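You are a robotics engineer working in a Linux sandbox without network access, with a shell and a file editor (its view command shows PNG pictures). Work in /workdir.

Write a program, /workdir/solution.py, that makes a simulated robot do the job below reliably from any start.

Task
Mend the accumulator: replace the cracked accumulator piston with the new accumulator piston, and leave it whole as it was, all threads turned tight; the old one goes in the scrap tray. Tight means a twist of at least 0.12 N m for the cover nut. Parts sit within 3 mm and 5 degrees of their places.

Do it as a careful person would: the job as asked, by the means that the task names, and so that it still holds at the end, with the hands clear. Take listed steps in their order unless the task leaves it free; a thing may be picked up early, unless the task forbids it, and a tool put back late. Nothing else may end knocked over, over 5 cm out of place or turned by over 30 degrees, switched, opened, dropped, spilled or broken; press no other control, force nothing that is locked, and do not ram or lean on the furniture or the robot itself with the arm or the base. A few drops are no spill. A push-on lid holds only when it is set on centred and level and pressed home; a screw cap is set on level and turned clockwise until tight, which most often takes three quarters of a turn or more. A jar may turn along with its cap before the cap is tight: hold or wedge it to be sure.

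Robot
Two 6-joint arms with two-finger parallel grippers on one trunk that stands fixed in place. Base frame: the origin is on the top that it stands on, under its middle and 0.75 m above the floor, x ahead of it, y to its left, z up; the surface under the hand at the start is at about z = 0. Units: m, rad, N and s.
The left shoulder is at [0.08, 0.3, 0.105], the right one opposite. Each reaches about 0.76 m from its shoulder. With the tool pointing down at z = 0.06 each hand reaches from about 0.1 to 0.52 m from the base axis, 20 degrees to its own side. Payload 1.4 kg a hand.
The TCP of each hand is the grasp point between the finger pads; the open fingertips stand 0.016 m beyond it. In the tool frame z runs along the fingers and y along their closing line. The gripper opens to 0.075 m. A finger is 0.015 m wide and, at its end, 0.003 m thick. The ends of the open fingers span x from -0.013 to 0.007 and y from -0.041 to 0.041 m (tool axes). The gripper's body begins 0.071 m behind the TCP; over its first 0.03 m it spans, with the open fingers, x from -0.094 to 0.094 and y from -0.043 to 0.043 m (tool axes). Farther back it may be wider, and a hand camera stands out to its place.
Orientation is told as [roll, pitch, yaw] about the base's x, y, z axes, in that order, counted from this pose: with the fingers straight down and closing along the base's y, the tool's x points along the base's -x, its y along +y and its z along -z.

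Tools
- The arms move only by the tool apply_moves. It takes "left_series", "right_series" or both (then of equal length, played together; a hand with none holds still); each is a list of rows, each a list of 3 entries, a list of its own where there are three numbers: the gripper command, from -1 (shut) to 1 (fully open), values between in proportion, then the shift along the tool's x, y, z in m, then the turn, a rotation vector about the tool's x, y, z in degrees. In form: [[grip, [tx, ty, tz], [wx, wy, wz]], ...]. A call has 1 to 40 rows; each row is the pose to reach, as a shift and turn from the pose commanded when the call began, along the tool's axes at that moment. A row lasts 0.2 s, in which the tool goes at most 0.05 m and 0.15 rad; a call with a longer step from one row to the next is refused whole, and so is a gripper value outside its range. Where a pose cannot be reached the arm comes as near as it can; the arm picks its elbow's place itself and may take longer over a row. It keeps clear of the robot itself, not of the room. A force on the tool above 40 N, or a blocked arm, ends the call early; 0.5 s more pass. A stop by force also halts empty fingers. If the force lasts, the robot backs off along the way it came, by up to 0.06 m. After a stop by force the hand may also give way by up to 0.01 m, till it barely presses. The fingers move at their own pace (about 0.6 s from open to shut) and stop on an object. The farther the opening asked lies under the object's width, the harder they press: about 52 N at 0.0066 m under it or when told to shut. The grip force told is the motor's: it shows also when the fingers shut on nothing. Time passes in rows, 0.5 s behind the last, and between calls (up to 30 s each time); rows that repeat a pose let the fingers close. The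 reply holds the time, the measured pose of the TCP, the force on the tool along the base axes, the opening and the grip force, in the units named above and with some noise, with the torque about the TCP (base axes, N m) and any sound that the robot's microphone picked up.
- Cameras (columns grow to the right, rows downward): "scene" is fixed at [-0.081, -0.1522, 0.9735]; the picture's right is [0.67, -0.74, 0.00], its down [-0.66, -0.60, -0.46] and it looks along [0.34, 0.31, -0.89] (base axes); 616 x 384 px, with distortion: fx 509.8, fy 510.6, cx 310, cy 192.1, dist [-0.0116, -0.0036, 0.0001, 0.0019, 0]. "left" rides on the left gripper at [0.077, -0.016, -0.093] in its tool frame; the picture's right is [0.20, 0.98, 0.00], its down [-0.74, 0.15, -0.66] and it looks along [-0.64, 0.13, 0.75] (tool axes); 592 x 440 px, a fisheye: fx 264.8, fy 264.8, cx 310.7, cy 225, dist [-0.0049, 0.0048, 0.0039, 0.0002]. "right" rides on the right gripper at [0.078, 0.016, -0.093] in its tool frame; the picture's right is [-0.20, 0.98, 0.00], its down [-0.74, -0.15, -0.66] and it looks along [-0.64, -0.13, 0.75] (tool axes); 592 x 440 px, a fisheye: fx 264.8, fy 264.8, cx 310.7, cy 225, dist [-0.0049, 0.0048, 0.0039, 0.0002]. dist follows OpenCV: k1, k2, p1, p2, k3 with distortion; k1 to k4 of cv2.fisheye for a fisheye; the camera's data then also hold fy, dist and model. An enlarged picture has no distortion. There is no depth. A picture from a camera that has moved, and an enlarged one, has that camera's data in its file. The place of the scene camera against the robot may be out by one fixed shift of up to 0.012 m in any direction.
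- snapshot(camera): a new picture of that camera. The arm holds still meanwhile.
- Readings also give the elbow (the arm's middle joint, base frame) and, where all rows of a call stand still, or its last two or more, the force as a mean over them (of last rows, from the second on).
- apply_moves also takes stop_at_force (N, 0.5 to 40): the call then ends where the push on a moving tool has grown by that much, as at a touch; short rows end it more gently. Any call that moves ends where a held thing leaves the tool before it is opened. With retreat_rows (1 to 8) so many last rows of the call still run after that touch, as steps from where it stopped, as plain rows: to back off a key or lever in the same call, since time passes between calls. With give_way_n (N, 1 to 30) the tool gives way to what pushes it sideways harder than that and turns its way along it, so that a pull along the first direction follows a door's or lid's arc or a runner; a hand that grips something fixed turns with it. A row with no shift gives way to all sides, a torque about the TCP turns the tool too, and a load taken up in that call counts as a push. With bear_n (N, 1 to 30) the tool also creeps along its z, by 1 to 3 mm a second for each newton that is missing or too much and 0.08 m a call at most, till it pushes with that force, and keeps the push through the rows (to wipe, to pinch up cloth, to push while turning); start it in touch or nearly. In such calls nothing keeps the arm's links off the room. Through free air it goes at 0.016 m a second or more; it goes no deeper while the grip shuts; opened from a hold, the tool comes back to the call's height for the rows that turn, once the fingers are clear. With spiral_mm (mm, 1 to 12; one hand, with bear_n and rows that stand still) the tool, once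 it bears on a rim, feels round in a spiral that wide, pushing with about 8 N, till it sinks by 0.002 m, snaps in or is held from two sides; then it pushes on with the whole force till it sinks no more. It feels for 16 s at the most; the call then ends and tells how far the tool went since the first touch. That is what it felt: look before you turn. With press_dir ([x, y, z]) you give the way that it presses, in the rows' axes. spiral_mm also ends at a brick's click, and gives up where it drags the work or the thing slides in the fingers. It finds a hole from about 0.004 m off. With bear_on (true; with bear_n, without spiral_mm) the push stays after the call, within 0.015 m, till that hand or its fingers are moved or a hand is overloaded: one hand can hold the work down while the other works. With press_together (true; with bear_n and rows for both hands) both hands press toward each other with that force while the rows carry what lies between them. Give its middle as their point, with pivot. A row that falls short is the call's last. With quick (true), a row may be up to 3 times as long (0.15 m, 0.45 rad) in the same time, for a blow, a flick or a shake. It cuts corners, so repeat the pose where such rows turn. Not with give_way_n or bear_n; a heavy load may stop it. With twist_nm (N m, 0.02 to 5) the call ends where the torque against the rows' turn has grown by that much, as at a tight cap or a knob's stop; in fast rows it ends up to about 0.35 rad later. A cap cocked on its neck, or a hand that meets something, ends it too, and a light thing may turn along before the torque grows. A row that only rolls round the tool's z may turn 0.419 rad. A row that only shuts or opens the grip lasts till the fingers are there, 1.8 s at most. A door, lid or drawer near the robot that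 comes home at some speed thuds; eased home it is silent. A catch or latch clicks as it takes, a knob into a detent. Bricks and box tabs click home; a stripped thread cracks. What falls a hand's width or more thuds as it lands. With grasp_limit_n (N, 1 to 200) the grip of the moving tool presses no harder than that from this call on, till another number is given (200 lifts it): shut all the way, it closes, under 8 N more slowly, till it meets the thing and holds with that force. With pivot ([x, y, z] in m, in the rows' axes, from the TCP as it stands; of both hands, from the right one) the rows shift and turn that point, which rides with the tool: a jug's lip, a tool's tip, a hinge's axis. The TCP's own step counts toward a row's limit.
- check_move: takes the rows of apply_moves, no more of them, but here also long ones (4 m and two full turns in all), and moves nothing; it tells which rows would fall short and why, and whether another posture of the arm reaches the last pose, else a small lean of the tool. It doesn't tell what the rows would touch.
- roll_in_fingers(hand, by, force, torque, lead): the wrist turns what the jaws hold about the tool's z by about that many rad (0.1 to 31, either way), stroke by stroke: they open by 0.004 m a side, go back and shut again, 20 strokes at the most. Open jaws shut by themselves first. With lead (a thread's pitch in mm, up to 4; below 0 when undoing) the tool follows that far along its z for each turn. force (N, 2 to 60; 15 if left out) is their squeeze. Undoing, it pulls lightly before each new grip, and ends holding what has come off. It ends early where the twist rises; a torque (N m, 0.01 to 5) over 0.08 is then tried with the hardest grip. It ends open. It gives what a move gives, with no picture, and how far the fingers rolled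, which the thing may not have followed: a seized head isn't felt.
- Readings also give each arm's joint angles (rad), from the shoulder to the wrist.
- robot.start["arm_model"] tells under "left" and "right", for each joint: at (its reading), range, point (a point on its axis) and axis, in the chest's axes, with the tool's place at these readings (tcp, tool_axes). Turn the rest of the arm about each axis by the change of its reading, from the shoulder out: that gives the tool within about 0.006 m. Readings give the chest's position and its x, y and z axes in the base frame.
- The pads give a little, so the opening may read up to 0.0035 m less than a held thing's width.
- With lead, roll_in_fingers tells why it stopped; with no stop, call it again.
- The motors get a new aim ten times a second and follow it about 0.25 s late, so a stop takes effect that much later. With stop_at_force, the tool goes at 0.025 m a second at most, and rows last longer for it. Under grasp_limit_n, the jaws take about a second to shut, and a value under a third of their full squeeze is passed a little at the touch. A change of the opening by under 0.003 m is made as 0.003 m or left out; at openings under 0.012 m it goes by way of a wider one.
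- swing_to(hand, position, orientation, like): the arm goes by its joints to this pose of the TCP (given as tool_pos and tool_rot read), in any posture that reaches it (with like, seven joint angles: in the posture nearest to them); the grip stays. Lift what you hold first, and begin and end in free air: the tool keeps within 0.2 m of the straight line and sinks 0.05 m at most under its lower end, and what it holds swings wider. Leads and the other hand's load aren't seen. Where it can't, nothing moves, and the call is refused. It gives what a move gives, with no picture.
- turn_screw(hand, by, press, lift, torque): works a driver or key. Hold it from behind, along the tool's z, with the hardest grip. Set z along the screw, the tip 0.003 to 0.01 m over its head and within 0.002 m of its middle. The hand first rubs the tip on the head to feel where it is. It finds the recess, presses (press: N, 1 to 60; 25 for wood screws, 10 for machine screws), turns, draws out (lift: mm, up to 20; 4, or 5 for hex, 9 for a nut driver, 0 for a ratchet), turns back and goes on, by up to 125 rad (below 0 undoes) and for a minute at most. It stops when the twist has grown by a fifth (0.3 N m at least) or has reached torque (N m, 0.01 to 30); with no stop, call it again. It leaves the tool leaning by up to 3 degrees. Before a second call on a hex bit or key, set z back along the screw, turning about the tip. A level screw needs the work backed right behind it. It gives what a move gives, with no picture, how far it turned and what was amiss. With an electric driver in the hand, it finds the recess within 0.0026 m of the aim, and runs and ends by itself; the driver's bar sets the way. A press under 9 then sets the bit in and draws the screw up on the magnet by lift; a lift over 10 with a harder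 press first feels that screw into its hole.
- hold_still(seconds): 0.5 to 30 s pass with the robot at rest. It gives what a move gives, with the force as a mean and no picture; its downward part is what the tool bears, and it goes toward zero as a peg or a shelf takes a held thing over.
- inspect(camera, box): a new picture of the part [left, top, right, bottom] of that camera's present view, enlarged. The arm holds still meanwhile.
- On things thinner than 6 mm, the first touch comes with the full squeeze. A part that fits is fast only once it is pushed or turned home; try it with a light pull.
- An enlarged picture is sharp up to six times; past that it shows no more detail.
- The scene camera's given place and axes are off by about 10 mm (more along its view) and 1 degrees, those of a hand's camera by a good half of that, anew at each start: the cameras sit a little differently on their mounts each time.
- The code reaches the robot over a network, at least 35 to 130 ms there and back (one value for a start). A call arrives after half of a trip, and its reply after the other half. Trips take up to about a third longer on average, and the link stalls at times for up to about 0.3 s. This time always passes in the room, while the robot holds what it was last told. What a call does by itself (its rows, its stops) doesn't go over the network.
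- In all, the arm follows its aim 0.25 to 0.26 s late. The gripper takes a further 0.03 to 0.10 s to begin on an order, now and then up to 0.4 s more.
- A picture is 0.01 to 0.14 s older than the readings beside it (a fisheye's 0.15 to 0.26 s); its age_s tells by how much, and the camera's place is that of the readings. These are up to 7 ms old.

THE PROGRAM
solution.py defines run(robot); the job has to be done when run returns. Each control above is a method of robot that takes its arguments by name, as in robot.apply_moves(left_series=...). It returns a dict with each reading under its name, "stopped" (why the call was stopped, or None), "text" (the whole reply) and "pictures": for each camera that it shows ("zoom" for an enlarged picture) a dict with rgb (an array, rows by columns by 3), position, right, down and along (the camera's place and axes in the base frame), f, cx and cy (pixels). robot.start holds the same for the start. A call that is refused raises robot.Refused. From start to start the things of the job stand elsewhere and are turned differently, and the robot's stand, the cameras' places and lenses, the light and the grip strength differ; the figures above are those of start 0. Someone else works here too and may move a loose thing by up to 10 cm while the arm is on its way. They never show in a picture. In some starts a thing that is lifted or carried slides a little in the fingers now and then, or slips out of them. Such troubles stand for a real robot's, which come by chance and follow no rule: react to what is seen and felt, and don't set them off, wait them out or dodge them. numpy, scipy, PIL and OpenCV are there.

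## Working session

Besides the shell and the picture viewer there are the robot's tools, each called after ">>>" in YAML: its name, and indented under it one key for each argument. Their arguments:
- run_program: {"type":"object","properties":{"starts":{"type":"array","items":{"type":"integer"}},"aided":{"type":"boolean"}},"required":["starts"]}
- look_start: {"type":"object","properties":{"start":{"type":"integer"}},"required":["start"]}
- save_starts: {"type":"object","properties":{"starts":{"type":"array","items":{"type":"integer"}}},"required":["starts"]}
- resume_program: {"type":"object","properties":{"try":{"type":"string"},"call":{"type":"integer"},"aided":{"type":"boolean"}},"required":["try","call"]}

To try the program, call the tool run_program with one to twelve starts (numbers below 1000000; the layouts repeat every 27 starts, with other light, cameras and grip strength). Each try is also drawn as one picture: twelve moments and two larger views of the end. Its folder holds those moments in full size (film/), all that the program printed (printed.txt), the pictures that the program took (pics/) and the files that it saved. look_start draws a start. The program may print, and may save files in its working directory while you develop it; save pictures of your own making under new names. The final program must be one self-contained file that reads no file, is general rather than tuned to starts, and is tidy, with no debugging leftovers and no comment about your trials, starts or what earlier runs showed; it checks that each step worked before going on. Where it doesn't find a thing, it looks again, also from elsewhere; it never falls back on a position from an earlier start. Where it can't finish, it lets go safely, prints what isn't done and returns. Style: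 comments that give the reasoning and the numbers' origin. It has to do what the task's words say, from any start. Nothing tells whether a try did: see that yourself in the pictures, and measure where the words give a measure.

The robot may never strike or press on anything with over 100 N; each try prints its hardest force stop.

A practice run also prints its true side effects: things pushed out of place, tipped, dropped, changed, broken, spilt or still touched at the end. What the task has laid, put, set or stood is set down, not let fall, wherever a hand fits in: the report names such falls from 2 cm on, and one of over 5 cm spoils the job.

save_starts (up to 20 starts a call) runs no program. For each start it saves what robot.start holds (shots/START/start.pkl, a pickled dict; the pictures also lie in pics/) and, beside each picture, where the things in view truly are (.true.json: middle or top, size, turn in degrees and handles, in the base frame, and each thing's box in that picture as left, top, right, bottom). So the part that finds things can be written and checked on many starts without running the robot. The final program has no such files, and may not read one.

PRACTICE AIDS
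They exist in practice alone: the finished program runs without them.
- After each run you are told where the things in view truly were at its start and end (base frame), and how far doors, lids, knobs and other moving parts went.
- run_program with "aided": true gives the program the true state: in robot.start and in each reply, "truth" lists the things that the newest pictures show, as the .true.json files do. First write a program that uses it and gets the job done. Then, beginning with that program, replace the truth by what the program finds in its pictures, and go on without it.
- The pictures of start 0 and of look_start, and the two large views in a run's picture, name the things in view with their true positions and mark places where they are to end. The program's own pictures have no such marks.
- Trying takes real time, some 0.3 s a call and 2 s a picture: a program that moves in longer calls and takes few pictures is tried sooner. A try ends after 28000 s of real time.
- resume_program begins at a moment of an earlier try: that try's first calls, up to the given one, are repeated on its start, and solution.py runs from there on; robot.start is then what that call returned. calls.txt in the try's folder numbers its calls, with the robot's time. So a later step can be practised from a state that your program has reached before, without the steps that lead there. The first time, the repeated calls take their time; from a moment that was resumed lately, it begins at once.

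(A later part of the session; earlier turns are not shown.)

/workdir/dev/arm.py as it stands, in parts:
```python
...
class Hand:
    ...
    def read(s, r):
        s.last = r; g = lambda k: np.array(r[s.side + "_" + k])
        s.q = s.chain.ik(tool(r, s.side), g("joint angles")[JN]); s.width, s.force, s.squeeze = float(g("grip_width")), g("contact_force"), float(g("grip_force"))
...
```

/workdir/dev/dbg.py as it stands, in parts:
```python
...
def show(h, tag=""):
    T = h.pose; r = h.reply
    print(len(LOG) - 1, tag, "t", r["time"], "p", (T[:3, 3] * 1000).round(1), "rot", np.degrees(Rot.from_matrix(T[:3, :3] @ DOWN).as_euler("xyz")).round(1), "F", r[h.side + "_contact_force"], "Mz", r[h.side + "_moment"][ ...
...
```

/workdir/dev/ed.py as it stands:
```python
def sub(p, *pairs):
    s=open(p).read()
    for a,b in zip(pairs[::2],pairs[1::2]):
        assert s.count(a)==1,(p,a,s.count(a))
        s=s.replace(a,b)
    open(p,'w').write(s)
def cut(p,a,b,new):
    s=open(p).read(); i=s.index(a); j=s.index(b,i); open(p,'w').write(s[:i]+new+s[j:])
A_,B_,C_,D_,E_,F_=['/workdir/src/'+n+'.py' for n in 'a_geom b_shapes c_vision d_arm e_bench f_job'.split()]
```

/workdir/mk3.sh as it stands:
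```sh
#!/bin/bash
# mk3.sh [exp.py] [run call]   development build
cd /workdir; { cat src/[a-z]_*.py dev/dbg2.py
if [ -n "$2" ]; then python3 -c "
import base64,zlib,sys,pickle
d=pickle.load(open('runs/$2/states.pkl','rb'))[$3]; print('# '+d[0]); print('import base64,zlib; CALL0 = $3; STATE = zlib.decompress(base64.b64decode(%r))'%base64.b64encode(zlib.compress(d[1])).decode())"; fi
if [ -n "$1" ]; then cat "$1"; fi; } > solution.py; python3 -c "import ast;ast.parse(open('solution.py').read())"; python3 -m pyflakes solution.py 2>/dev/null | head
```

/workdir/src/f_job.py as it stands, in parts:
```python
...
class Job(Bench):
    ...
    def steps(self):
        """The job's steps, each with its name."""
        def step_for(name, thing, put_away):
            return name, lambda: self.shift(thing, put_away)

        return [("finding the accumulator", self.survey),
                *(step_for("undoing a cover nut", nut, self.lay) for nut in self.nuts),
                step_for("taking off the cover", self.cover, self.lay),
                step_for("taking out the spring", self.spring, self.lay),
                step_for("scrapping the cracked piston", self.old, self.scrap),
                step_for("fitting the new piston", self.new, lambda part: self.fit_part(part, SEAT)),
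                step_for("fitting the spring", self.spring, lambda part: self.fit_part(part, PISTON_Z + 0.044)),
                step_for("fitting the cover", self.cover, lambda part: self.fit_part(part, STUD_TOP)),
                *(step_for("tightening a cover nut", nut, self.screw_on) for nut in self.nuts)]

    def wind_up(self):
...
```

```bash
cd /workdir && grep -E '==|!!|offsets|plan|margin|true (cracked|new)|twist|shut cover nut 0.017' runs/042_start38/trace.txt | cut -c1-130 | head -70
```

```text
388 == take cover t 700.4
392          true new accumulator piston [108, 100, 22] -155.0 0
402 == put cover t 721.5
405    place margin 0.038
415 == take spring t 739.4
419          true cracked accumulator piston [235, 80, 50] -90.0 0
425 == put spring t 755.6
428    place margin 0.033
439 == take cracked piston t 772.7
451 == put cracked piston t 790.9
454          true cracked accumulator piston [178, -68, 115] -110.0 2
454 == relay cracked piston t 794.9
454 plan 0.011 [[325.0, 15.0]]
457          true cracked accumulator piston [337, 14, 119] -84.0 3
457    place margin 0.011
460          true cracked accumulator piston [336, 14, 51] -84.0 0
467          true cracked accumulator piston [339, 12, 22] -84.0 0
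498    offsets [ 0.011 -0.     0.013  0.035 -0.007  0.044] 222.7 82.3 0.0 0.0 0.0 0.3 misfit [ 0.2 -0.1 -0.   0.2  0.2  0.3]
502    offsets [ 0.012  0.003  0.013  0.036 -0.007  0.046] 222.7 82.3 0.0 0.0 0.0 0.3 misfit [-0.2 -0.  -1.  -0.2  0.7  0.1  0.4  
520 == take cracked piston t 883.3
535 == put cracked piston t 909.2
538          true cracked accumulator piston [182, -70, 120] -69.0 0
541          true cracked accumulator piston [179, -70, 87] -68.0 0
544          true cracked accumulator piston [180, -69, 55] -68.0 0
551          true cracked accumulator piston [180, -70, 26] -68.0 0
553 == take new piston t 936.2
558 == take new piston t 948.5
572 == put new piston t 972.9
572 == relay new piston t 972.9
572 plan 0.007 [[330.0, 15.0]]
575          true new accumulator piston [346, 9, 114] 169.0 6
575    place margin 0.007
578          true new accumulator piston [347, 9, 52] 169.0 1
586          true new accumulator piston [347, 11, 22] 169.0 0
587 == take new piston t 998.6
603 == put new piston t 1025.2
606          true new accumulator piston [233, 77, 120] 161.0 0
610          true new accumulator piston [236, 81, 78] 162.0 0
614          true new accumulator piston [235, 81, 79] 162.0 1
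617          true new accumulator piston [235, 80, 50] 162.0 1
621          true new accumulator piston [235, 80, 50] 162.0 0
621 == take spring t 1051.2
634 == put spring t 1069.3
656 == take cover t 1101.7
669 == put cover t 1121.5
687 == take cover nut t 1148.4
702    shut cover nut 0.0176 34.9
703 == put cover nut t 1173.3
805    !! stopped in row 5 (left hand): the torque grew by the amount asked; the commanded pose is now the measured one
805    twist -0.17
806    twist 0.37
812 == take cover nut t 1356.0
825 == put cover nut t 1374.9
826 plan 0.035 [[290.0, 380.0]]
829    place margin 0.039
841 == end t 1396.6
```

View /workdir/runs/042_start38/film.png

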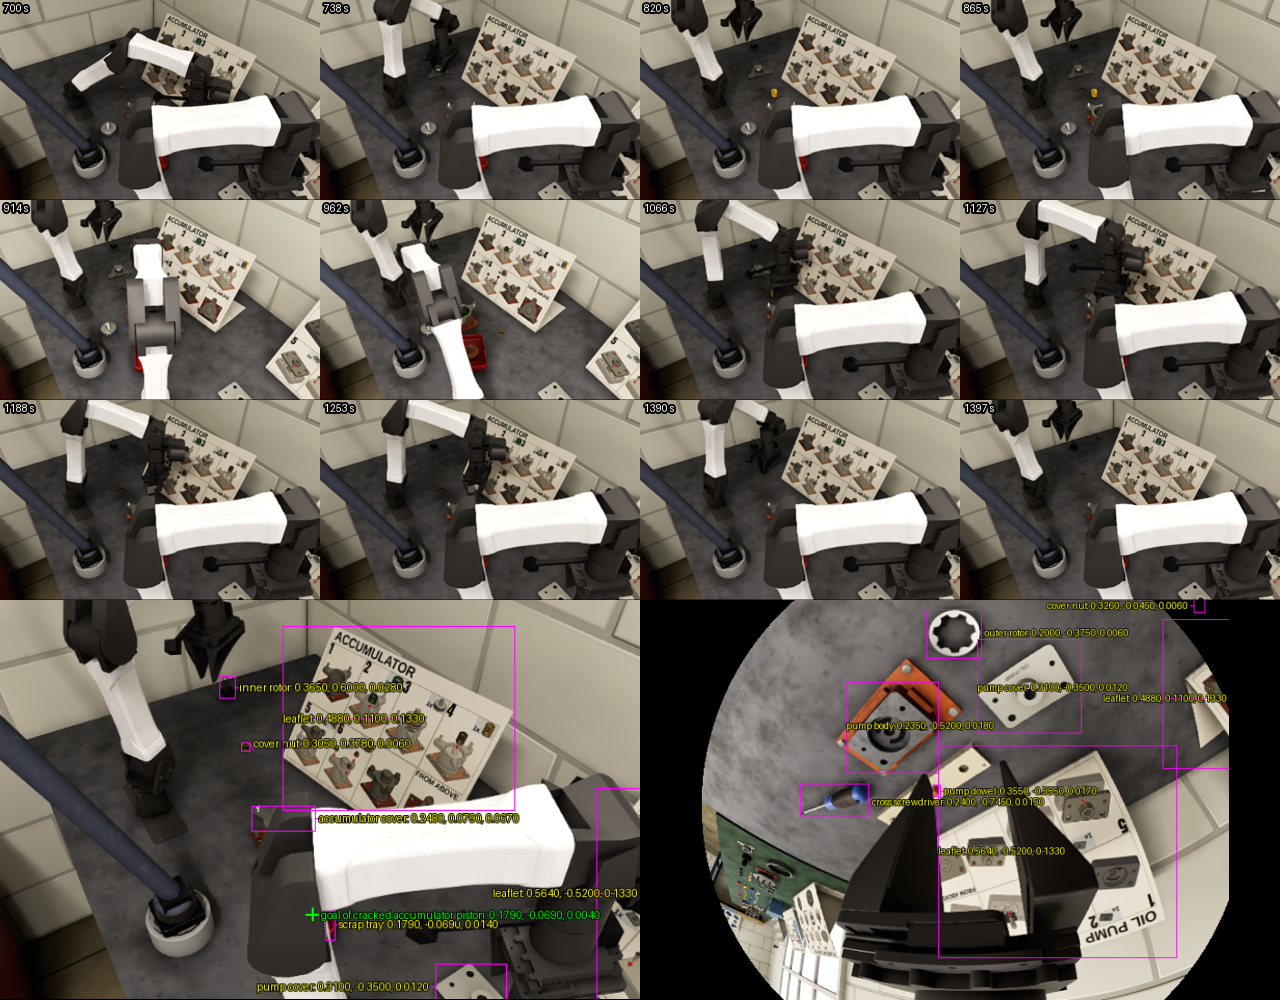

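```bash
cd /workdir && ls v | head -40; ls runs | head -8; ls runs/001*/pics 2>/dev/null | head -20
```

```text
X0.pkl
a.png
c1.png
c5.png
chart.png
f2.pkl
m1.pkl
m2.pkl
nuts.pkl
o1.txt
o2.txt
open.pkl
scenes0.png
scenes1.png
scenes2.png
show.png
003_start2
004_start0
005_start0
006_start17
006_start21
006_start24
007_start12
007_start6
```

```bash
cd /workdir && ls runs/037_start38/pics | head -30; python3 - <<'EOF'
import cv2,glob,numpy as np
fs=sorted(glob.glob('/workdir/runs/037_start38/pics/*.png')+glob.glob('/workdir/runs/037_start38/pics/*.jpg'))[:26]
ims=[cv2.resize(cv2.imread(f),(256,200)) for f in fs[:25]]
for k,i in enumerate(ims): cv2.putText(i,str(k),(5,20),0,0.7,(0,255,0),2)
while len(ims)%5: ims.append(ims[0]*0)
cv2.imwrite('/workdir/v/show.png',np.vstack([np.hstack(ims[i:i+5]) for i in range(0,len(ims),5)]))
EOF
```

```text
000_left.json
000_left.png
000_right.json
000_right.png
000_scene.json
000_scene.png
009_zoom.json
009_zoom.png
011_zoom.json
011_zoom.png
013_zoom.json
013_zoom.png
018_zoom.json
018_zoom.png
019_zoom.json
019_zoom.png
023_zoom.json
023_zoom.png
024_zoom.json
024_zoom.png
028_zoom.json
028_zoom.png
029_zoom.json
029_zoom.png
033_zoom.json
033_zoom.png
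034_zoom.json
034_zoom.png
038_zoom.json
038_zoom.png
```

View /workdir/v/show.png

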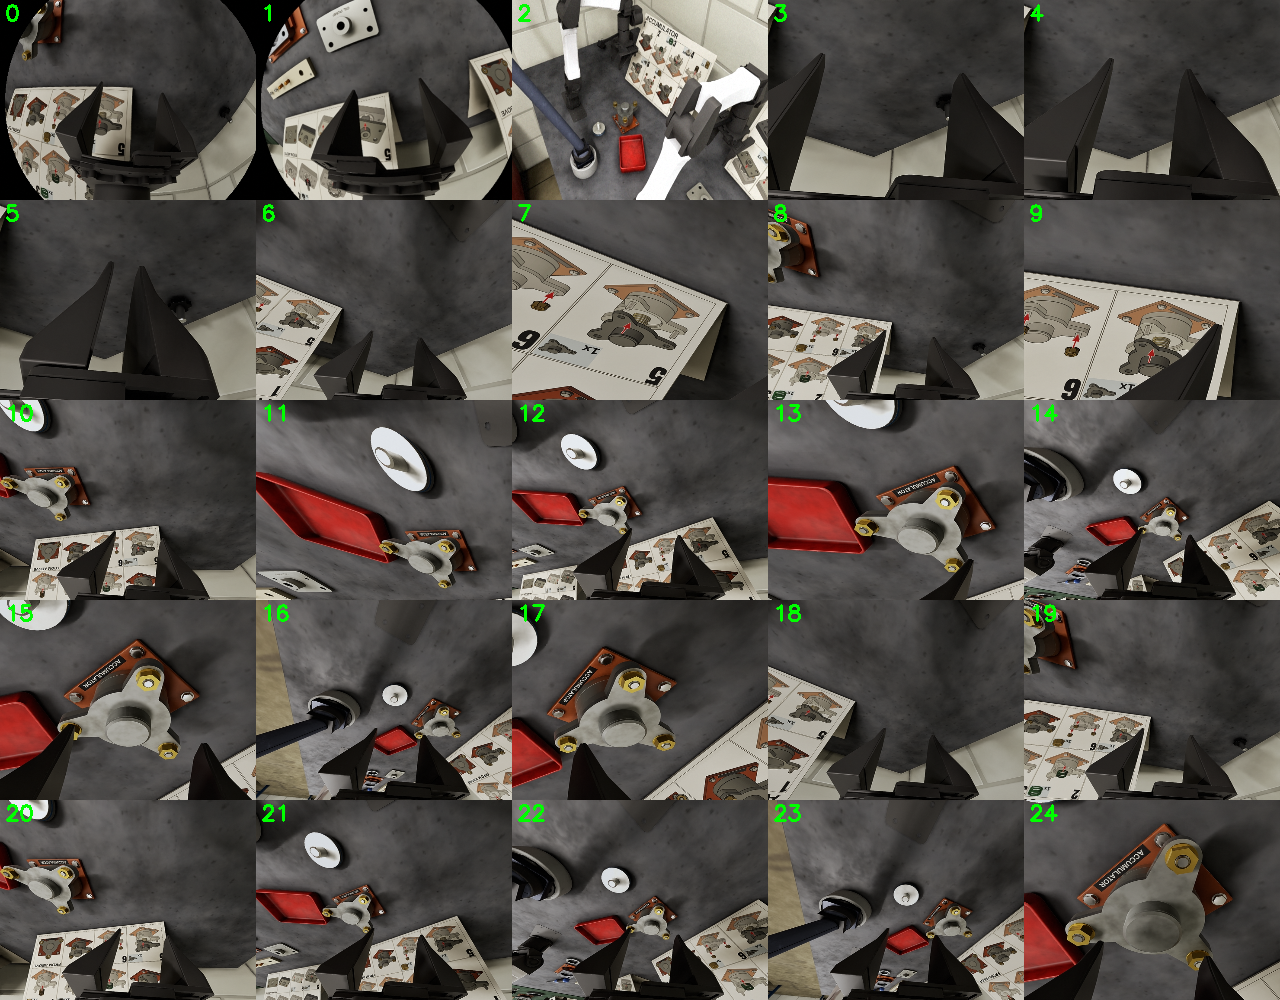

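```bash
cd /workdir && cat > solution.py <<'EOF'
def run(robot):
    robot.inspect(camera="scene", box=[260, 0, 500, 160])
    robot.inspect(camera="scene", box=[265, 0, 385, 75])
    robot.inspect(camera="scene", box=[375, 0, 495, 100])
EOF
```

```text
(no output)
```

>>> run_program:
  starts: [37]
  aided: true

```text
start 37: the program ran to its end; ended at 0 s after 3 calls; force stops 0; side effects: none; picture: runs/043_start37/film.png
truly, at the start (base frame, m): new accumulator piston middle [0.195, 0.111, 0.022], turned 32.0 degrees; accumulator cover middle [0.298, -0.02, 0.067], turned -90.0 degrees; cover nut middle [0.338, -0.02, 0.065], turned -90.0 degrees; cover nut middle [0.258, 0.026, 0.065], turned -90.0 degrees; cover nut middle [0.259, -0.066, 0.065], turned -90.0 degrees; scrap tray top [0.412, 0.027, 0.004], turned 164.0 degrees; pump cover middle [0.36, -0.45, 0.012], turned -90.0 degrees; inner rotor middle [0.415, 0.5, 0.028], turned -92.0 degrees; outer rotor middle [0.25, -0.475, 0.006], turned -90.0 degrees; scrap tray middle [0.412, 0.027, 0.014], turned 164.0 degrees; leaflet middle [0.616, -0.044, 0.133], turned -89.0 degrees; pump body middle [0.285, -0.62, 0.018], turned -90.0 degrees; pump dowel middle [0.405, -0.655, 0.017], turned -90.0 degrees; leaflet middle [0.614, -0.62, 0.133], turned -90.0 degrees; pump dowel middle [0.405, -0.695, 0.017], turned -90.0 degrees
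truly, at the end (base frame, m): new accumulator piston middle [0.195, 0.111, 0.022], turned 32.0 degrees; accumulator cover middle [0.298, -0.02, 0.067], turned -90.0 degrees; cover nut middle [0.338, -0.02, 0.065], turned -90.0 degrees; cover nut middle [0.258, 0.026, 0.065], turned -90.0 degrees; cover nut middle [0.259, -0.066, 0.065], turned -90.0 degrees; scrap tray top [0.412, 0.027, 0.004], turned 164.0 degrees; pump cover middle [0.36, -0.45, 0.012], turned -90.0 degrees; inner rotor middle [0.415, 0.5, 0.028], turned -92.0 degrees; outer rotor middle [0.25, -0.475, 0.006], turned -90.0 degrees; scrap tray middle [0.412, 0.027, 0.014], turned 164.0 degrees; leaflet middle [0.616, -0.044, 0.133], turned -89.0 degrees; pump body middle [0.285, -0.62, 0.018], turned -90.0 degrees; pump dowel middle [0.405, -0.655, 0.017], turned -90.0 degrees; leaflet middle [0.614, -0.62, 0.133], turned -90.0 degrees; pump dowel middle [0.405, -0.695, 0.017], turned -90.0 degrees
```

```bash
cd /workdir && ./mk3.sh; python3 - <<'EOF'
import cv2,glob,numpy as np
fs=sorted(glob.glob('/workdir/runs/043_start37/pics/*zoom.png')); ims=[cv2.imread(f) for f in fs]; print([i.shape for i in ims])
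ims=[cv2.resize(i,(640,430)) for i in ims]+[np.zeros((430,640,3),np.uint8)]
cv2.imwrite('/workdir/v/show.png',np.vstack([np.hstack(ims[:2]),np.hstack(ims[2:4])]))
EOF
```

```text
[(385, 616, 3), (385, 616, 3), (385, 616, 3)]
```

View /workdir/v/show.png

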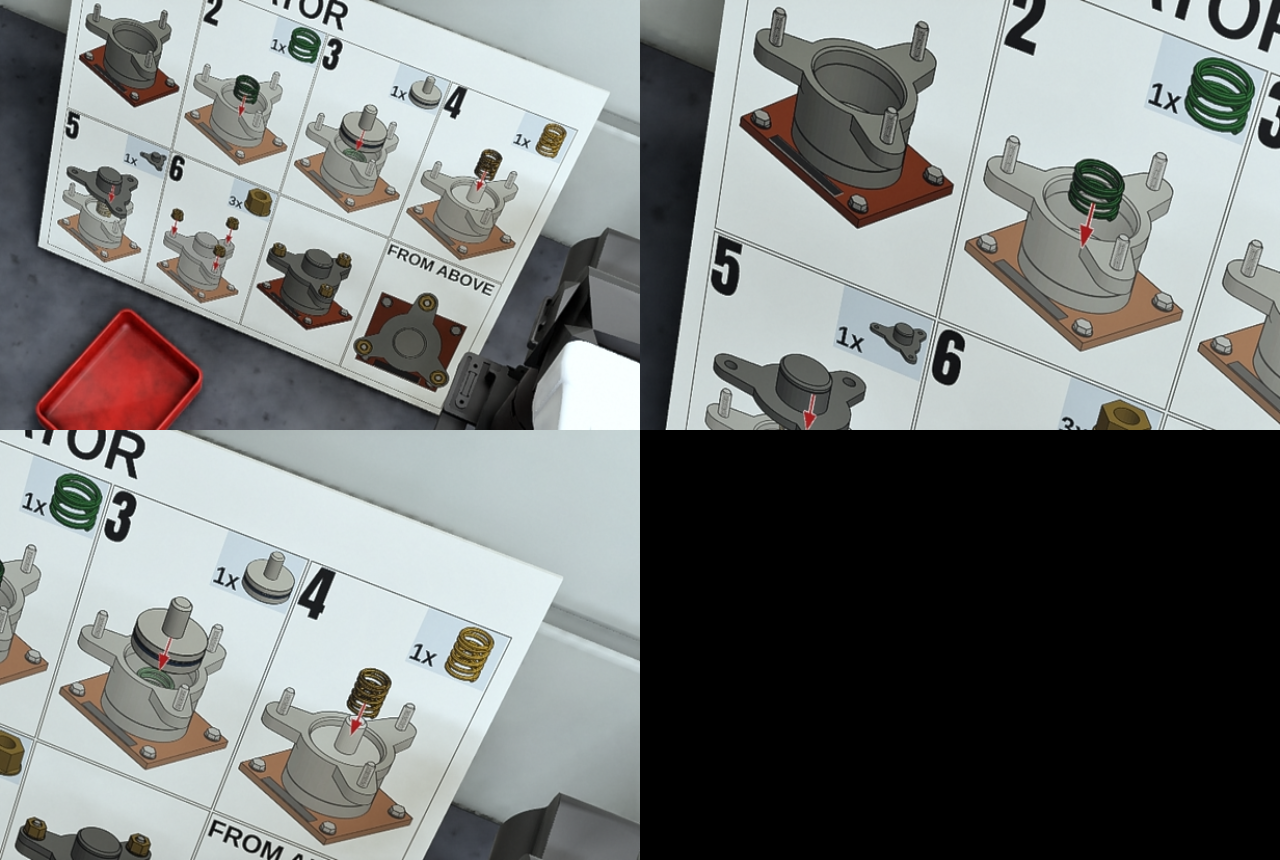

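```bash
cd /workdir && python3 - <<'EOF'
exec(open('/workdir/dev/ed.py').read())
sub(F_, '''                *(step_for("undoing a cover nut", nut, self.lay) for nut in self.nuts),
''','''                *(step_for(f"undoing cover nut {k}", nut, self.lay) for k, nut in enumerate(self.nuts, 1)),
''','''                *(step_for("tightening a cover nut", nut, self.screw_on) for nut in self.nuts)]
''','''                *(step_for(f"tightening cover nut {k}", nut, self.screw_on) for k, nut in enumerate(self.nuts, 1))]
''')
EOF
cat > mkfinal.sh <<'EOF'
#!/bin/bash
# final build: the sources without the development lines
cd /workdir; cat src/[a-z]_*.py | grep -v '#D$' > solution.py
python3 -c "import ast;ast.parse(open('solution.py').read())"; python3 -m pyflakes solution.py 2>/dev/null | head
awk 'length > 120 {print FILENAME": "FNR": "length}' solution.py; wc -l solution.py
EOF
chmod +x mkfinal.sh; ./mkfinal.sh; head -5 solution.py; ./mk3.sh; rm -rf src_044; cp -r src src_044
```

```text
solution.py: 995: 122
1709 solution.py
from contextlib import suppress
from itertools import product

import cv2
import numpy as np
```

>>> run_program:
  starts: [43,44,73,47,48,50,51,53,27,28,29,30]
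  aided: true

```text
start 43: the program ran to its end; ended at 1651 s after 958 calls; force stops 0; side effects: none; picture: runs/044_start43/film.png
truly, at the start (base frame, m): new accumulator piston middle [0.194, 0.072, 0.022], turned -153.0 degrees; accumulator cover middle [0.248, 0.18, 0.067], turned -90.0 degrees; cover nut middle [0.288, 0.18, 0.065], turned -90.0 degrees; cover nut middle [0.208, 0.226, 0.065], turned -90.0 degrees; cover nut middle [0.209, 0.134, 0.065], turned -90.0 degrees; scrap tray top [0.366, 0.223, 0.004], turned -70.0 degrees; scrap tray middle [0.366, 0.223, 0.014], turned -70.0 degrees; pump cover middle [0.31, -0.25, 0.012], turned -90.0 degrees; leaflet middle [0.562, 0.242, 0.133], turned -91.0 degrees; pump dowel middle [0.355, -0.455, 0.017], turned -90.0 degrees; leaflet middle [0.564, -0.42, 0.133], turned -90.0 degrees; outer rotor middle [0.2, -0.275, 0.006], turned -90.0 degrees; pump dowel middle [0.355, -0.495, 0.017], turned -90.0 degrees; pump body middle [0.235, -0.42, 0.018], turned -90.0 degrees; pump screw middle [0.355, -0.535, 0.014], turned -90.0 degrees; pump screw middle [0.355, -0.575, 0.014], turned -90.0 degrees
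truly, at the end (base frame, m): accumulator cover middle [0.248, 0.181, 0.067], turned -90.0 degrees; cover nut middle [0.288, 0.18, 0.064], turned 74.0 degrees; cover nut middle [0.209, 0.226, 0.064], turned 75.0 degrees; cover nut middle [0.209, 0.134, 0.064], turned 52.0 degrees; cracked accumulator piston middle [0.367, 0.222, 0.026], turned -70.0 degrees; scrap tray top [0.366, 0.223, 0.004], turned -70.0 degrees; pump body middle [0.235, -0.42, 0.018], turned -90.0 degrees; outer rotor middle [0.2, -0.275, 0.006], turned -90.0 degrees; pump dowel middle [0.355, -0.455, 0.017], turned -90.0 degrees; pump dowel middle [0.355, -0.495, 0.017], turned -90.0 degrees; pump cover middle [0.31, -0.25, 0.012], turned -90.0 degrees; pump screw middle [0.355, -0.535, 0.014], turned -90.0 degrees; scrap tray middle [0.366, 0.223, 0.014], turned -70.0 degrees; cross screwdriver middle [0.24, -0.645, 0.015], turned -110.0 degrees; leaflet middle [0.564, -0.42, 0.133], turned -90.0 degrees; leaflet middle [0.562, 0.242, 0.133], turned -91.0 degrees
The accumulator is mended and the cracked piston is in the scrap tray.

start 44: the program ran to its end; ended at 1711 s after 997 calls; force stops 0; side effects: none; picture: runs/044_start44/film.png
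truly, at the start (base frame, m): new accumulator piston middle [0.14, 0.104, 0.022], turned -107.0 degrees; accumulator cover middle [0.298, 0.18, 0.067], turned -90.0 degrees; cover nut middle [0.338, 0.18, 0.065], turned -90.0 degrees; cover nut middle [0.258, 0.226, 0.065], turned -90.0 degrees; cover nut middle [0.259, 0.134, 0.065], turned -90.0 degrees; scrap tray top [0.37, 0.0, 0.004], turned -90.0 degrees; pump cover middle [0.36, -0.25, 0.012], turned -90.0 degrees; outer rotor middle [0.25, -0.275, 0.006], turned -90.0 degrees; pump dowel middle [0.405, -0.455, 0.017], turned -90.0 degrees; pump body middle [0.285, -0.42, 0.018], turned -90.0 degrees; pump dowel middle [0.405, -0.495, 0.017], turned -90.0 degrees; leaflet middle [0.614, -0.42, 0.133], turned -90.0 degrees; pump screw middle [0.405, -0.535, 0.014], turned -90.0 degrees; leaflet middle [0.601, 0.116, 0.133], turned -88.0 degrees; pump screw middle [0.405, -0.575, 0.014], turned -90.0 degrees; scrap tray middle [0.37, 0.0, 0.014], turned -90.0 degrees
truly, at the end (base frame, m): accumulator cover middle [0.298, 0.18, 0.067], turned -90.0 degrees; cover nut middle [0.338, 0.18, 0.064], turned 73.0 degrees; cover nut middle [0.259, 0.226, 0.064], turned 80.0 degrees; cover nut middle [0.259, 0.134, 0.064], turned 61.0 degrees; cracked accumulator piston middle [0.371, 0.0, 0.026], turned -105.0 degrees; scrap tray top [0.37, 0.0, 0.004], turned -90.0 degrees; pump body middle [0.285, -0.42, 0.018], turned -90.0 degrees; outer rotor middle [0.25, -0.275, 0.006], turned -90.0 degrees; pump dowel middle [0.405, -0.455, 0.017], turned -90.0 degrees; pump dowel middle [0.405, -0.495, 0.017], turned -90.0 degrees; pump cover middle [0.36, -0.25, 0.012], turned -90.0 degrees; cross screwdriver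 middle [0.29, -0.645, 0.015], turned -110.0 degrees; leaflet middle [0.614, -0.42, 0.133], turned -90.0 degrees; inner rotor middle [0.415, 0.7, 0.028], turned -92.0 degrees
The accumulator is mended and the cracked piston is in the scrap tray.

start 73: the program ran to its end; ended at 1730 s after 998 calls; force stops 0; side effects: none; picture: runs/044_start73/film.png
truly, at the start (base frame, m): new accumulator piston middle [0.114, -0.047, 0.022], turned -13.0 degrees; accumulator cover middle [0.248, -0.02, 0.067], turned -90.0 degrees; cover nut middle [0.288, -0.02, 0.065], turned -90.0 degrees; cover nut middle [0.208, 0.026, 0.065], turned -90.0 degrees; cover nut middle [0.209, -0.066, 0.065], turned -90.0 degrees; scrap tray top [0.32, -0.2, 0.004], turned -90.0 degrees; scrap tray middle [0.32, -0.2, 0.014], turned -90.0 degrees; pump cover middle [0.31, -0.45, 0.012], turned -90.0 degrees; inner rotor middle [0.365, 0.5, 0.028], turned -92.0 degrees; leaflet middle [0.524, 0.037, 0.133], turned -85.0 degrees; outer rotor middle [0.2, -0.475, 0.006], turned -90.0 degrees; leaflet middle [0.564, -0.62, 0.133], turned -90.0 degrees; pump dowel middle [0.355, -0.655, 0.017], turned -90.0 degrees; pump body middle [0.235, -0.62, 0.018], turned -90.0 degrees; pump dowel middle [0.355, -0.695, 0.017], turned -90.0 degrees
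truly, at the end (base frame, m): accumulator cover middle [0.248, -0.02, 0.067], turned -90.0 degrees; cover nut middle [0.288, -0.02, 0.064], turned 86.0 degrees; cover nut middle [0.209, 0.026, 0.064], turned 42.0 degrees; cover nut middle [0.209, -0.066, 0.064], turned -81.0 degrees; cracked accumulator piston middle [0.321, -0.202, 0.026], turned -126.0 degrees; scrap tray top [0.32, -0.2, 0.004], turned -90.0 degrees; outer rotor middle [0.2, -0.475, 0.006], turned -90.0 degrees; pump cover middle [0.31, -0.45, 0.012], turned -90.0 degrees; inner rotor middle [0.365, 0.5, 0.028], turned -92.0 degrees; pump body middle [0.235, -0.62, 0.018], turned -90.0 degrees; scrap tray middle [0.32, -0.2, 0.014], turned -90.0 degrees; pump dowel middle [0.355, -0.655, 0.017], turned -90.0 degrees; pump dowel middle [0.355, -0.695, 0.017], turned -90.0 degrees; leaflet middle [0.564, -0.62, 0.133], turned -90.0 degrees
The accumulator is mended and the cracked piston is in the scrap tray.

start 47: the program ran to its end; ended at 1570 s after 920 calls; force stops 0; side effects: none; picture: runs/044_start47/film.png
truly, at the start (base frame, m): new accumulator piston middle [0.213, -0.033, 0.022], turned -52.0 degrees; accumulator cover middle [0.298, 0.18, 0.067], turned -90.0 degrees; cover nut middle [0.338, 0.18, 0.065], turned -90.0 degrees; cover nut middle [0.258, 0.226, 0.065], turned -90.0 degrees; cover nut middle [0.259, 0.134, 0.065], turned -90.0 degrees; scrap tray top [0.418, 0.163, 0.004], turned -23.0 degrees; pump cover middle [0.36, -0.25, 0.012], turned -90.0 degrees; scrap tray middle [0.418, 0.163, 0.014], turned -23.0 degrees; outer rotor middle [0.25, -0.275, 0.006], turned -90.0 degrees; pump dowel middle [0.405, -0.455, 0.017], turned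 -90.0 degrees; pump body middle [0.285, -0.42, 0.018], turned -90.0 degrees; pump dowel middle [0.405, -0.495, 0.017], turned -90.0 degrees; leaflet middle [0.614, 0.18, 0.133], turned -90.0 degrees; leaflet middle [0.614, -0.42, 0.133], turned -90.0 degrees; pump screw middle [0.405, -0.535, 0.014], turned -90.0 degrees; pump screw middle [0.405, -0.575, 0.014], turned -90.0 degrees
truly, at the end (base frame, m): accumulator cover middle [0.297, 0.18, 0.067], turned -90.0 degrees; cover nut middle [0.338, 0.18, 0.064], turned 77.0 degrees; cover nut middle [0.259, 0.226, 0.064], turned 79.0 degrees; cover nut middle [0.259, 0.134, 0.064], turned 58.0 degrees; cracked accumulator piston middle [0.417, 0.163, 0.026], turned -83.0 degrees; scrap tray top [0.418, 0.163, 0.004], turned -23.0 degrees; pump body middle [0.285, -0.42, 0.018], turned -90.0 degrees; outer rotor middle [0.25, -0.275, 0.006], turned -90.0 degrees; pump dowel middle [0.405, -0.455, 0.017], turned -90.0 degrees; pump dowel middle [0.405, -0.495, 0.017], turned -90.0 degrees; pump cover middle [0.36, -0.25, 0.012], turned -90.0 degrees; cross screwdriver middle [0.29, -0.645, 0.015], turned -110.0 degrees; scrap tray middle [0.418, 0.163, 0.014], turned -23.0 degrees; leaflet middle [0.614, -0.42, 0.133], turned -90.0 degrees; inner rotor middle [0.415, 0.7, 0.028], turned -92.0 degrees; leaflet middle [0.614, 0.18, 0.133], turned -90.0 degrees
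The accumulator is mended and the cracked piston is in the scrap tray.

start 48: the program ran to its end; ended at 1648 s after 965 calls; force stops 0; side effects: none; picture: runs/044_start48/film.png
truly, at the start (base frame, m): new accumulator piston middle [0.155, 0.006, 0.022], turned 48.0 degrees; accumulator cover middle [0.298, 0.03, 0.067], turned -90.0 degrees; cover nut middle [0.338, 0.03, 0.065], turned -90.0 degrees; cover nut middle [0.258, 0.076, 0.065], turned -90.0 degrees; cover nut middle [0.259, -0.016, 0.065], turned -90.0 degrees; scrap tray top [0.411, -0.011, 0.004], turned 131.0 degrees; pump cover middle [0.36, -0.4, 0.012], turned -90.0 degrees; outer rotor middle [0.25, -0.425, 0.006], turned -90.0 degrees; inner rotor middle [0.415, 0.55, 0.028], turned -92.0 degrees; scrap tray middle [0.411, -0.011, 0.014], turned 131.0 degrees; pump body middle [0.285, -0.57, 0.018], turned -90.0 degrees; pump dowel middle [0.405, -0.605, 0.017], turned -90.0 degrees; leaflet middle [0.614, -0.57, 0.133], turned -90.0 degrees; leaflet middle [0.613, 0.002, 0.133], turned -91.0 degrees; pump dowel middle [0.405, -0.645, 0.017], turned -90.0 degrees; pump screw middle [0.405, -0.685, 0.014], turned -90.0 degrees
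truly, at the end (base frame, m): accumulator cover middle [0.298, 0.03, 0.067], turned -90.0 degrees; cover nut middle [0.338, 0.03, 0.064], turned 50.0 degrees; cover nut middle [0.259, 0.076, 0.064], turned 51.0 degrees; cover nut middle [0.259, -0.016, 0.064], turned -78.0 degrees; cracked accumulator piston middle [0.412, -0.01, 0.026], turned -81.0 degrees; scrap tray top [0.411, -0.011, 0.004], turned 131.0 degrees; outer rotor middle [0.25, -0.425, 0.006], turned -90.0 degrees; pump cover middle [0.36, -0.4, 0.012], turned -90.0 degrees; pump body middle [0.285, -0.57, 0.018], turned -90.0 degrees; inner rotor middle [0.415, 0.55, 0.028], turned -92.0 degrees; pump dowel middle [0.405, -0.605, 0.017], turned -90.0 degrees; pump dowel middle [0.405, -0.645, 0.017], turned -90.0 degrees; leaflet middle [0.614, -0.57, 0.133], turned -90.0 degrees; cross screwdriver middle [0.29, -0.795, 0.015], turned -110.0 degrees
The accumulator is mended and the cracked piston is in the scrap tray.

start 50: the program ran to its end; ended at 1557 s after 939 calls; force stops 0; side effects: none; picture: runs/044_start50/film.png
truly, at the start (base frame, m): new accumulator piston middle [0.242, 0.173, 0.022], turned -153.0 degrees; accumulator cover middle [0.298, 0.08, 0.067], turned -90.0 degrees; cover nut middle [0.338, 0.08, 0.065], turned -90.0 degrees; cover nut middle [0.258, 0.126, 0.065], turned -90.0 degrees; cover nut middle [0.259, 0.034, 0.065], turned -90.0 degrees; scrap tray top [0.219, -0.146, 0.004], turned 20.0 degrees; pump cover middle [0.36, -0.35, 0.012], turned -90.0 degrees; outer rotor middle [0.25, -0.375, 0.006], turned -90.0 degrees; leaflet middle [0.528, 0.08, 0.133], turned -82.0 degrees; scrap tray middle [0.219, -0.146, 0.014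], turned 20.0 degrees; pump body middle [0.285, -0.52, 0.018], turned -90.0 degrees; pump dowel middle [0.405, -0.555, 0.017], turned -90.0 degrees; leaflet middle [0.614, -0.52, 0.133], turned -90.0 degrees; pump dowel middle [0.405, -0.595, 0.017], turned -90.0 degrees; inner rotor middle [0.415, 0.6, 0.028], turned -92.0 degrees; pump screw middle [0.405, -0.635, 0.014], turned -90.0 degrees
truly, at the end (base frame, m): new accumulator piston middle [0.285, 0.08, 0.05], turned -133.0 degrees; accumulator cover middle [0.298, 0.08, 0.067], turned -90.0 degrees; cover nut middle [0.338, 0.08, 0.064], turned 62.0 degrees; cover nut middle [0.258, 0.126, 0.064], turned 57.0 degrees; cover nut middle [0.259, 0.034, 0.064], turned 42.0 degrees; cracked accumulator piston middle [0.22, -0.149, 0.026], turned -116.0 degrees; scrap tray top [0.219, -0.146, 0.004], turned 20.0 degrees; outer rotor middle [0.25, -0.375, 0.006], turned -90.0 degrees; pump body middle [0.285, -0.52, 0.018], turned -90.0 degrees; pump cover middle [0.36, -0.35, 0.012], turned -90.0 degrees; pump dowel middle [0.405, -0.555, 0.017], turned -90.0 degrees; scrap tray middle [0.219, -0.146, 0.014], turned 20.0 degrees; pump dowel middle [0.405, -0.595, 0.017], turned -90.0 degrees; inner rotor middle [0.415, 0.6, 0.028], turned -92.0 degrees; cross screwdriver middle [0.29, -0.745, 0.015], turned -110.0 degrees; leaflet middle [0.614, -0.52, 0.133], turned -90.0 degrees
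The accumulator is mended and the cracked piston is in the scrap tray.

start 51: the program ran to its end; ended at 1734 s after 1024 calls; force stops 0; side effects: none; picture: runs/044_start51/film.png
truly, at the start (base frame, m): new accumulator piston middle [0.126, -0.091, 0.022], turned -142.0 degrees; accumulator cover middle [0.298, 0.03, 0.067], turned -90.0 degrees; cover nut middle [0.338, 0.03, 0.065], turned -90.0 degrees; cover nut middle [0.258, 0.076, 0.065], turned -90.0 degrees; cover nut middle [0.259, -0.016, 0.065], turned -90.0 degrees; scrap tray top [0.415, 0.035, 0.004], turned 7.0 degrees; pump cover middle [0.36, -0.4, 0.012], turned -90.0 degrees; outer rotor middle [0.25, -0.425, 0.006], turned -90.0 degrees; inner rotor middle [0.415, 0.55, 0.028], turned -92.0 degrees; scrap tray middle [0.415, 0.035, 0.014], turned 7.0 degrees; leaflet middle [0.609, 0.058, 0.133], turned -93.0 degrees; pump body middle [0.285, -0.57, 0.018], turned -90.0 degrees; pump dowel middle [0.405, -0.605, 0.017], turned -90.0 degrees; leaflet middle [0.614, -0.57, 0.133], turned -90.0 degrees; pump dowel middle [0.405, -0.645, 0.017], turned -90.0 degrees; pump screw middle [0.405, -0.685, 0.014], turned -90.0 degrees
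truly, at the end (base frame, m): accumulator cover middle [0.298, 0.031, 0.067], turned -90.0 degrees; cover nut middle [0.338, 0.03, 0.064], turned -6.0 degrees; cover nut middle [0.258, 0.076, 0.064], turned 51.0 degrees; cover nut middle [0.259, -0.016, 0.064], turned 43.0 degrees; cracked accumulator piston middle [0.415, 0.035, 0.026], turned -76.0 degrees; scrap tray top [0.415, 0.035, 0.004], turned 7.0 degrees; outer rotor middle [0.25, -0.425, 0.006], turned -90.0 degrees; pump cover middle [0.36, -0.4, 0.012], turned -90.0 degrees; pump body middle [0.285, -0.57, 0.018], turned -90.0 degrees; inner rotor middle [0.415, 0.55, 0.028], turned -92.0 degrees; pump dowel middle [0.405, -0.605, 0.017], turned -90.0 degrees; pump dowel middle [0.405, -0.645, 0.017], turned -90.0 degrees; leaflet middle [0.614, -0.57, 0.133], turned -90.0 degrees; cross screwdriver middle [0.29, -0.795, 0.015], turned -110.0 degrees; scrap tray middle [0.415, 0.035, 0.014], turned 7.0 degrees
The accumulator is mended and the cracked piston is in the scrap tray.

start 53: the program ran to its end; ended at 1679 s after 976 calls; force stops 0; side effects: none; picture: runs/044_start53/film.png
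truly, at the start (base frame, m): new accumulator piston middle [0.367, 0.151, 0.022], turned 77.0 degrees; accumulator cover middle [0.248, 0.08, 0.067], turned -90.0 degrees; cover nut middle [0.288, 0.08, 0.065], turned -90.0 degrees; cover nut middle [0.208, 0.126, 0.065], turned -90.0 degrees; cover nut middle [0.209, 0.034, 0.065], turned -90.0 degrees; scrap tray top [0.32, -0.1, 0.004], turned -90.0 degrees; pump cover middle [0.31, -0.35, 0.012], turned -90.0 degrees; leaflet middle [0.555, 0.137, 0.133], turned -92.0 degrees; scrap tray middle [0.32, -0.1, 0.014], turned -90.0 degrees; outer rotor middle [0.2, -0.375, 0.006], turned -90.0 degrees; leaflet middle [0.564, -0.52, 0.133], turned -90.0 degrees; pump dowel middle [0.355, -0.555, 0.017], turned -90.0 degrees; pump body middle [0.235, -0.52, 0.018], turned -90.0 degrees; pump dowel middle [0.355, -0.595, 0.017], turned -90.0 degrees; inner rotor middle [0.365, 0.6, 0.028], turned -92.0 degrees; pump screw middle [0.355, -0.635, 0.014], turned -90.0 degrees
truly, at the end (base frame, m): new accumulator piston middle [0.235, 0.08, 0.05], turned 63.0 degrees; accumulator cover middle [0.248, 0.08, 0.067], turned -90.0 degrees; cover nut middle [0.288, 0.08, 0.064], turned 57.0 degrees; cover nut middle [0.209, 0.126, 0.064], turned 52.0 degrees; cover nut middle [0.209, 0.034, 0.064], turned -80.0 degrees; cracked accumulator piston middle [0.321, -0.099, 0.026], turned -96.0 degrees; scrap tray top [0.32, -0.1, 0.004], turned -90.0 degrees; outer rotor middle [0.2, -0.375, 0.006], turned -90.0 degrees; pump cover middle [0.31, -0.35, 0.012], turned -90.0 degrees; pump body middle [0.235, -0.52, 0.018], turned -90.0 degrees; pump dowel middle [0.355, -0.555, 0.017], turned -90.0 degrees; pump dowel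 middle [0.355, -0.595, 0.017], turned -90.0 degrees; inner rotor middle [0.365, 0.6, 0.028], turned -92.0 degrees; scrap tray middle [0.32, -0.1, 0.014], turned -90.0 degrees; leaflet middle [0.564, -0.52, 0.133], turned -90.0 degrees; cross screwdriver middle [0.24, -0.745, 0.015], turned -110.0 degrees
The accumulator is mended and the cracked piston is in the scrap tray.

start 27: the program ran to its end; ended at 1529 s after 911 calls; force stops 0; side effects: none; picture: runs/044_start27/film.png
truly, at the start (base frame, m): new accumulator piston middle [0.131, 0.0, 0.022], turned -3.0 degrees; accumulator cover middle [0.248, 0.13, 0.067], turned -90.0 degrees; cover nut middle [0.288, 0.13, 0.065], turned -90.0 degrees; cover nut middle [0.208, 0.176, 0.065], turned -90.0 degrees; cover nut middle [0.209, 0.084, 0.065], turned -90.0 degrees; scrap tray top [0.258, -0.073, 0.004], turned -5.0 degrees; pump cover middle [0.31, -0.3, 0.012], turned -90.0 degrees; leaflet middle [0.526, 0.196, 0.133], turned -92.0 degrees; outer rotor middle [0.2, -0.325, 0.006], turned -90.0 degrees; pump dowel middle [0.355, -0.505, 0.017], turned -90.0 degrees; leaflet middle [0.564, -0.47, 0.133], turned -90.0 degrees; pump body middle [0.235, -0.47, 0.018], turned -90.0 degrees; pump dowel middle [0.355, -0.545, 0.017], turned -90.0 degrees; scrap tray middle [0.258, -0.073, 0.014], turned -5.0 degrees; pump screw middle [0.355, -0.585, 0.014], turned -90.0 degrees; pump screw middle [0.355, -0.625, 0.014], turned -90.0 degrees
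truly, at the end (base frame, m): accumulator cover middle [0.248, 0.13, 0.067], turned -90.0 degrees; cover nut middle [0.288, 0.13, 0.064], turned 61.0 degrees; cover nut middle [0.209, 0.176, 0.064], turned 55.0 degrees; cover nut middle [0.209, 0.084, 0.064], turned 45.0 degrees; cracked accumulator piston middle [0.257, -0.072, 0.026], turned -108.0 degrees; scrap tray top [0.258, -0.073, 0.004], turned -5.0 degrees; pump body middle [0.235, -0.47, 0.018], turned -90.0 degrees; outer rotor middle [0.2, -0.325, 0.006], turned -90.0 degrees; pump cover middle [0.31, -0.3, 0.012], turned -90.0 degrees; pump dowel middle [0.355, -0.505, 0.017], turned -90.0 degrees; pump dowel middle [0.355, -0.545, 0.017], turned -90.0 degrees; inner rotor middle [0.365, 0.65, 0.028], turned -92.0 degrees; cross screwdriver middle [0.24, -0.695, 0.015], turned -110.0 degrees; leaflet middle [0.564, -0.47, 0.133], turned -90.0 degrees; leaflet middle [0.526, 0.196, 0.133], turned -92.0 degrees; scrap tray middle [0.258, -0.073, 0.014], turned -5.0 degrees
The accumulator is mended and the cracked piston is in the scrap tray.

start 28: the program ran to its end; ended at 1669 s after 1007 calls; force stops 0; side effects: none; picture: runs/044_start28/film.png
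truly, at the start (base frame, m): new accumulator piston middle [0.106, 0.099, 0.022], turned 72.0 degrees; accumulator cover middle [0.248, 0.13, 0.067], turned -90.0 degrees; cover nut middle [0.288, 0.13, 0.065], turned -90.0 degrees; cover nut middle [0.208, 0.176, 0.065], turned -90.0 degrees; cover nut middle [0.209, 0.084, 0.065], turned -90.0 degrees; scrap tray top [0.266, -0.053, 0.004], turned 41.0 degrees; pump cover middle [0.31, -0.3, 0.012], turned -90.0 degrees; outer rotor middle [0.2, -0.325, 0.006], turned -90.0 degrees; leaflet middle [0.564, -0.47, 0.133], turned -90.0 degrees; pump dowel middle [0.355, -0.505, 0.017], turned -90.0 degrees; pump body middle [0.235, -0.47, 0.018], turned -90.0 degrees; leaflet middle [0.552, 0.072, 0.133], turned -93.0 degrees; pump dowel middle [0.355, -0.545, 0.017], turned -90.0 degrees; scrap tray middle [0.266, -0.053, 0.014], turned 41.0 degrees; pump screw middle [0.355, -0.585, 0.014], turned -90.0 degrees; pump screw middle [0.355, -0.625, 0.014], turned -90.0 degrees
truly, at the end (base frame, m): accumulator cover middle [0.248, 0.131, 0.067], turned -90.0 degrees; cover nut middle [0.288, 0.13, 0.064], turned 67.0 degrees; cover nut middle [0.209, 0.176, 0.064], turned 62.0 degrees; cover nut middle [0.209, 0.084, 0.064], turned 45.0 degrees; cracked accumulator piston middle [0.267, -0.055, 0.026], turned -107.0 degrees; scrap tray top [0.266, -0.053, 0.004], turned 41.0 degrees; pump body middle [0.235, -0.47, 0.018], turned -90.0 degrees; outer rotor middle [0.2, -0.325, 0.006], turned -90.0 degrees; pump cover middle [0.31, -0.3, 0.012], turned -90.0 degrees; pump dowel middle [0.355, -0.505, 0.017], turned -90.0 degrees; pump dowel middle [0.355, -0.545, 0.017], turned -90.0 degrees; cross screwdriver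 middle [0.24, -0.695, 0.015], turned -110.0 degrees; inner rotor middle [0.365, 0.65, 0.028], turned -92.0 degrees; leaflet middle [0.564, -0.47, 0.133], turned -90.0 degrees; scrap tray middle [0.266, -0.053, 0.014], turned 41.0 degrees
The accumulator is mended and the cracked piston is in the scrap tray.

start 29: the program ran to its end; ended at 1750 s after 1056 calls; force stops 0; side effects: none; picture: runs/044_start29/film.png
truly, at the start (base frame, m): new accumulator piston middle [0.09, -0.07, 0.022], turned -17.0 degrees; accumulator cover middle [0.298, 0.03, 0.067], turned -90.0 degrees; cover nut middle [0.338, 0.03, 0.065], turned -90.0 degrees; cover nut middle [0.258, 0.076, 0.065], turned -90.0 degrees; cover nut middle [0.259, -0.016, 0.065], turned -90.0 degrees; scrap tray top [0.42, 0.066, 0.004], turned -36.0 degrees; pump cover middle [0.36, -0.4, 0.012], turned -90.0 degrees; outer rotor middle [0.25, -0.425, 0.006], turned -90.0 degrees; scrap tray middle [0.42, 0.066, 0.014], turned -36.0 degrees; inner rotor middle [0.415, 0.55, 0.028], turned -92.0 degrees; pump body middle [0.285, -0.57, 0.018], turned -90.0 degrees; pump dowel middle [0.405, -0.605, 0.017], turned -90.0 degrees; leaflet middle [0.614, 0.03, 0.133], turned -90.0 degrees; leaflet middle [0.614, -0.57, 0.133], turned -90.0 degrees; pump dowel middle [0.405, -0.645, 0.017], turned -90.0 degrees; pump screw middle [0.405, -0.685, 0.014], turned -90.0 degrees
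truly, at the end (base frame, m): accumulator cover middle [0.298, 0.031, 0.067], turned -90.0 degrees; cover nut middle [0.338, 0.03, 0.064], turned 55.0 degrees; cover nut middle [0.259, 0.076, 0.064], turned 55.0 degrees; cover nut middle [0.259, -0.016, 0.064], turned 45.0 degrees; cracked accumulator piston middle [0.42, 0.067, 0.026], turned -74.0 degrees; scrap tray top [0.42, 0.066, 0.004], turned -36.0 degrees; outer rotor middle [0.25, -0.425, 0.006], turned -90.0 degrees; pump cover middle [0.36, -0.4, 0.012], turned -90.0 degrees; pump body middle [0.285, -0.57, 0.018], turned -90.0 degrees; inner rotor middle [0.415, 0.55, 0.028], turned -92.0 degrees; pump dowel middle [0.405, -0.605, 0.017], turned -90.0 degrees; pump dowel middle [0.405, -0.645, 0.017], turned -90.0 degrees; leaflet middle [0.614, -0.57, 0.133], turned -90.0 degrees; scrap tray middle [0.42, 0.066, 0.014], turned -36.0 degrees; cross screwdriver middle [0.29, -0.795, 0.015], turned -110.0 degrees
The accumulator is mended and the cracked piston is in the scrap tray.

start 30: the program ran to its end; ended at 1657 s after 991 calls; force stops 0; side effects: none; picture: runs/044_start30/film.png
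truly, at the start (base frame, m): new accumulator piston middle [0.411, 0.205, 0.022], turned 92.0 degrees; accumulator cover middle [0.298, 0.08, 0.067], turned -90.0 degrees; cover nut middle [0.338, 0.08, 0.065], turned -90.0 degrees; cover nut middle [0.258, 0.126, 0.065], turned -90.0 degrees; cover nut middle [0.259, 0.034, 0.065], turned -90.0 degrees; scrap tray top [0.328, -0.021, 0.004], turned 8.0 degrees; pump cover middle [0.36, -0.35, 0.012], turned -90.0 degrees; outer rotor middle [0.25, -0.375, 0.006], turned -90.0 degrees; leaflet middle [0.59, 0.121, 0.133], turned -87.0 degrees; pump body middle [0.285, -0.52, 0.018], turned -90.0 degrees; pump dowel middle [0.405, -0.555, 0.017], turned -90.0 degrees; scrap tray middle [0.328, -0.021, 0.014], turned 8.0 degrees; leaflet middle [0.614, -0.52, 0.133], turned -90.0 degrees; pump dowel middle [0.405, -0.595, 0.017], turned -90.0 degrees; inner rotor middle [0.415, 0.6, 0.028], turned -92.0 degrees; pump screw middle [0.405, -0.635, 0.014], turned -90.0 degrees
truly, at the end (base frame, m): new accumulator piston middle [0.285, 0.08, 0.05], turned 62.0 degrees; accumulator cover middle [0.298, 0.08, 0.067], turned -90.0 degrees; cover nut middle [0.338, 0.08, 0.064], turned 57.0 degrees; cover nut middle [0.259, 0.126, 0.064], turned 60.0 degrees; cover nut middle [0.259, 0.034, 0.064], turned 46.0 degrees; cracked accumulator piston middle [0.328, -0.02, 0.026], turned -96.0 degrees; scrap tray top [0.328, -0.021, 0.004], turned 8.0 degrees; outer rotor middle [0.25, -0.375, 0.006], turned -90.0 degrees; pump body middle [0.285, -0.52, 0.018], turned -90.0 degrees; pump cover middle [0.36, -0.35, 0.012], turned -90.0 degrees; pump dowel middle [0.405, -0.555, 0.017], turned -90.0 degrees; pump dowel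 middle [0.405, -0.595, 0.017], turned -90.0 degrees; inner rotor middle [0.415, 0.6, 0.028], turned -92.0 degrees; cross screwdriver middle [0.29, -0.745, 0.015], turned -110.0 degrees; leaflet middle [0.614, -0.52, 0.133], turned -90.0 degrees; scrap tray middle [0.328, -0.021, 0.014], turned 8.0 degrees
The accumulator is mended and the cracked piston is in the scrap tray.
```

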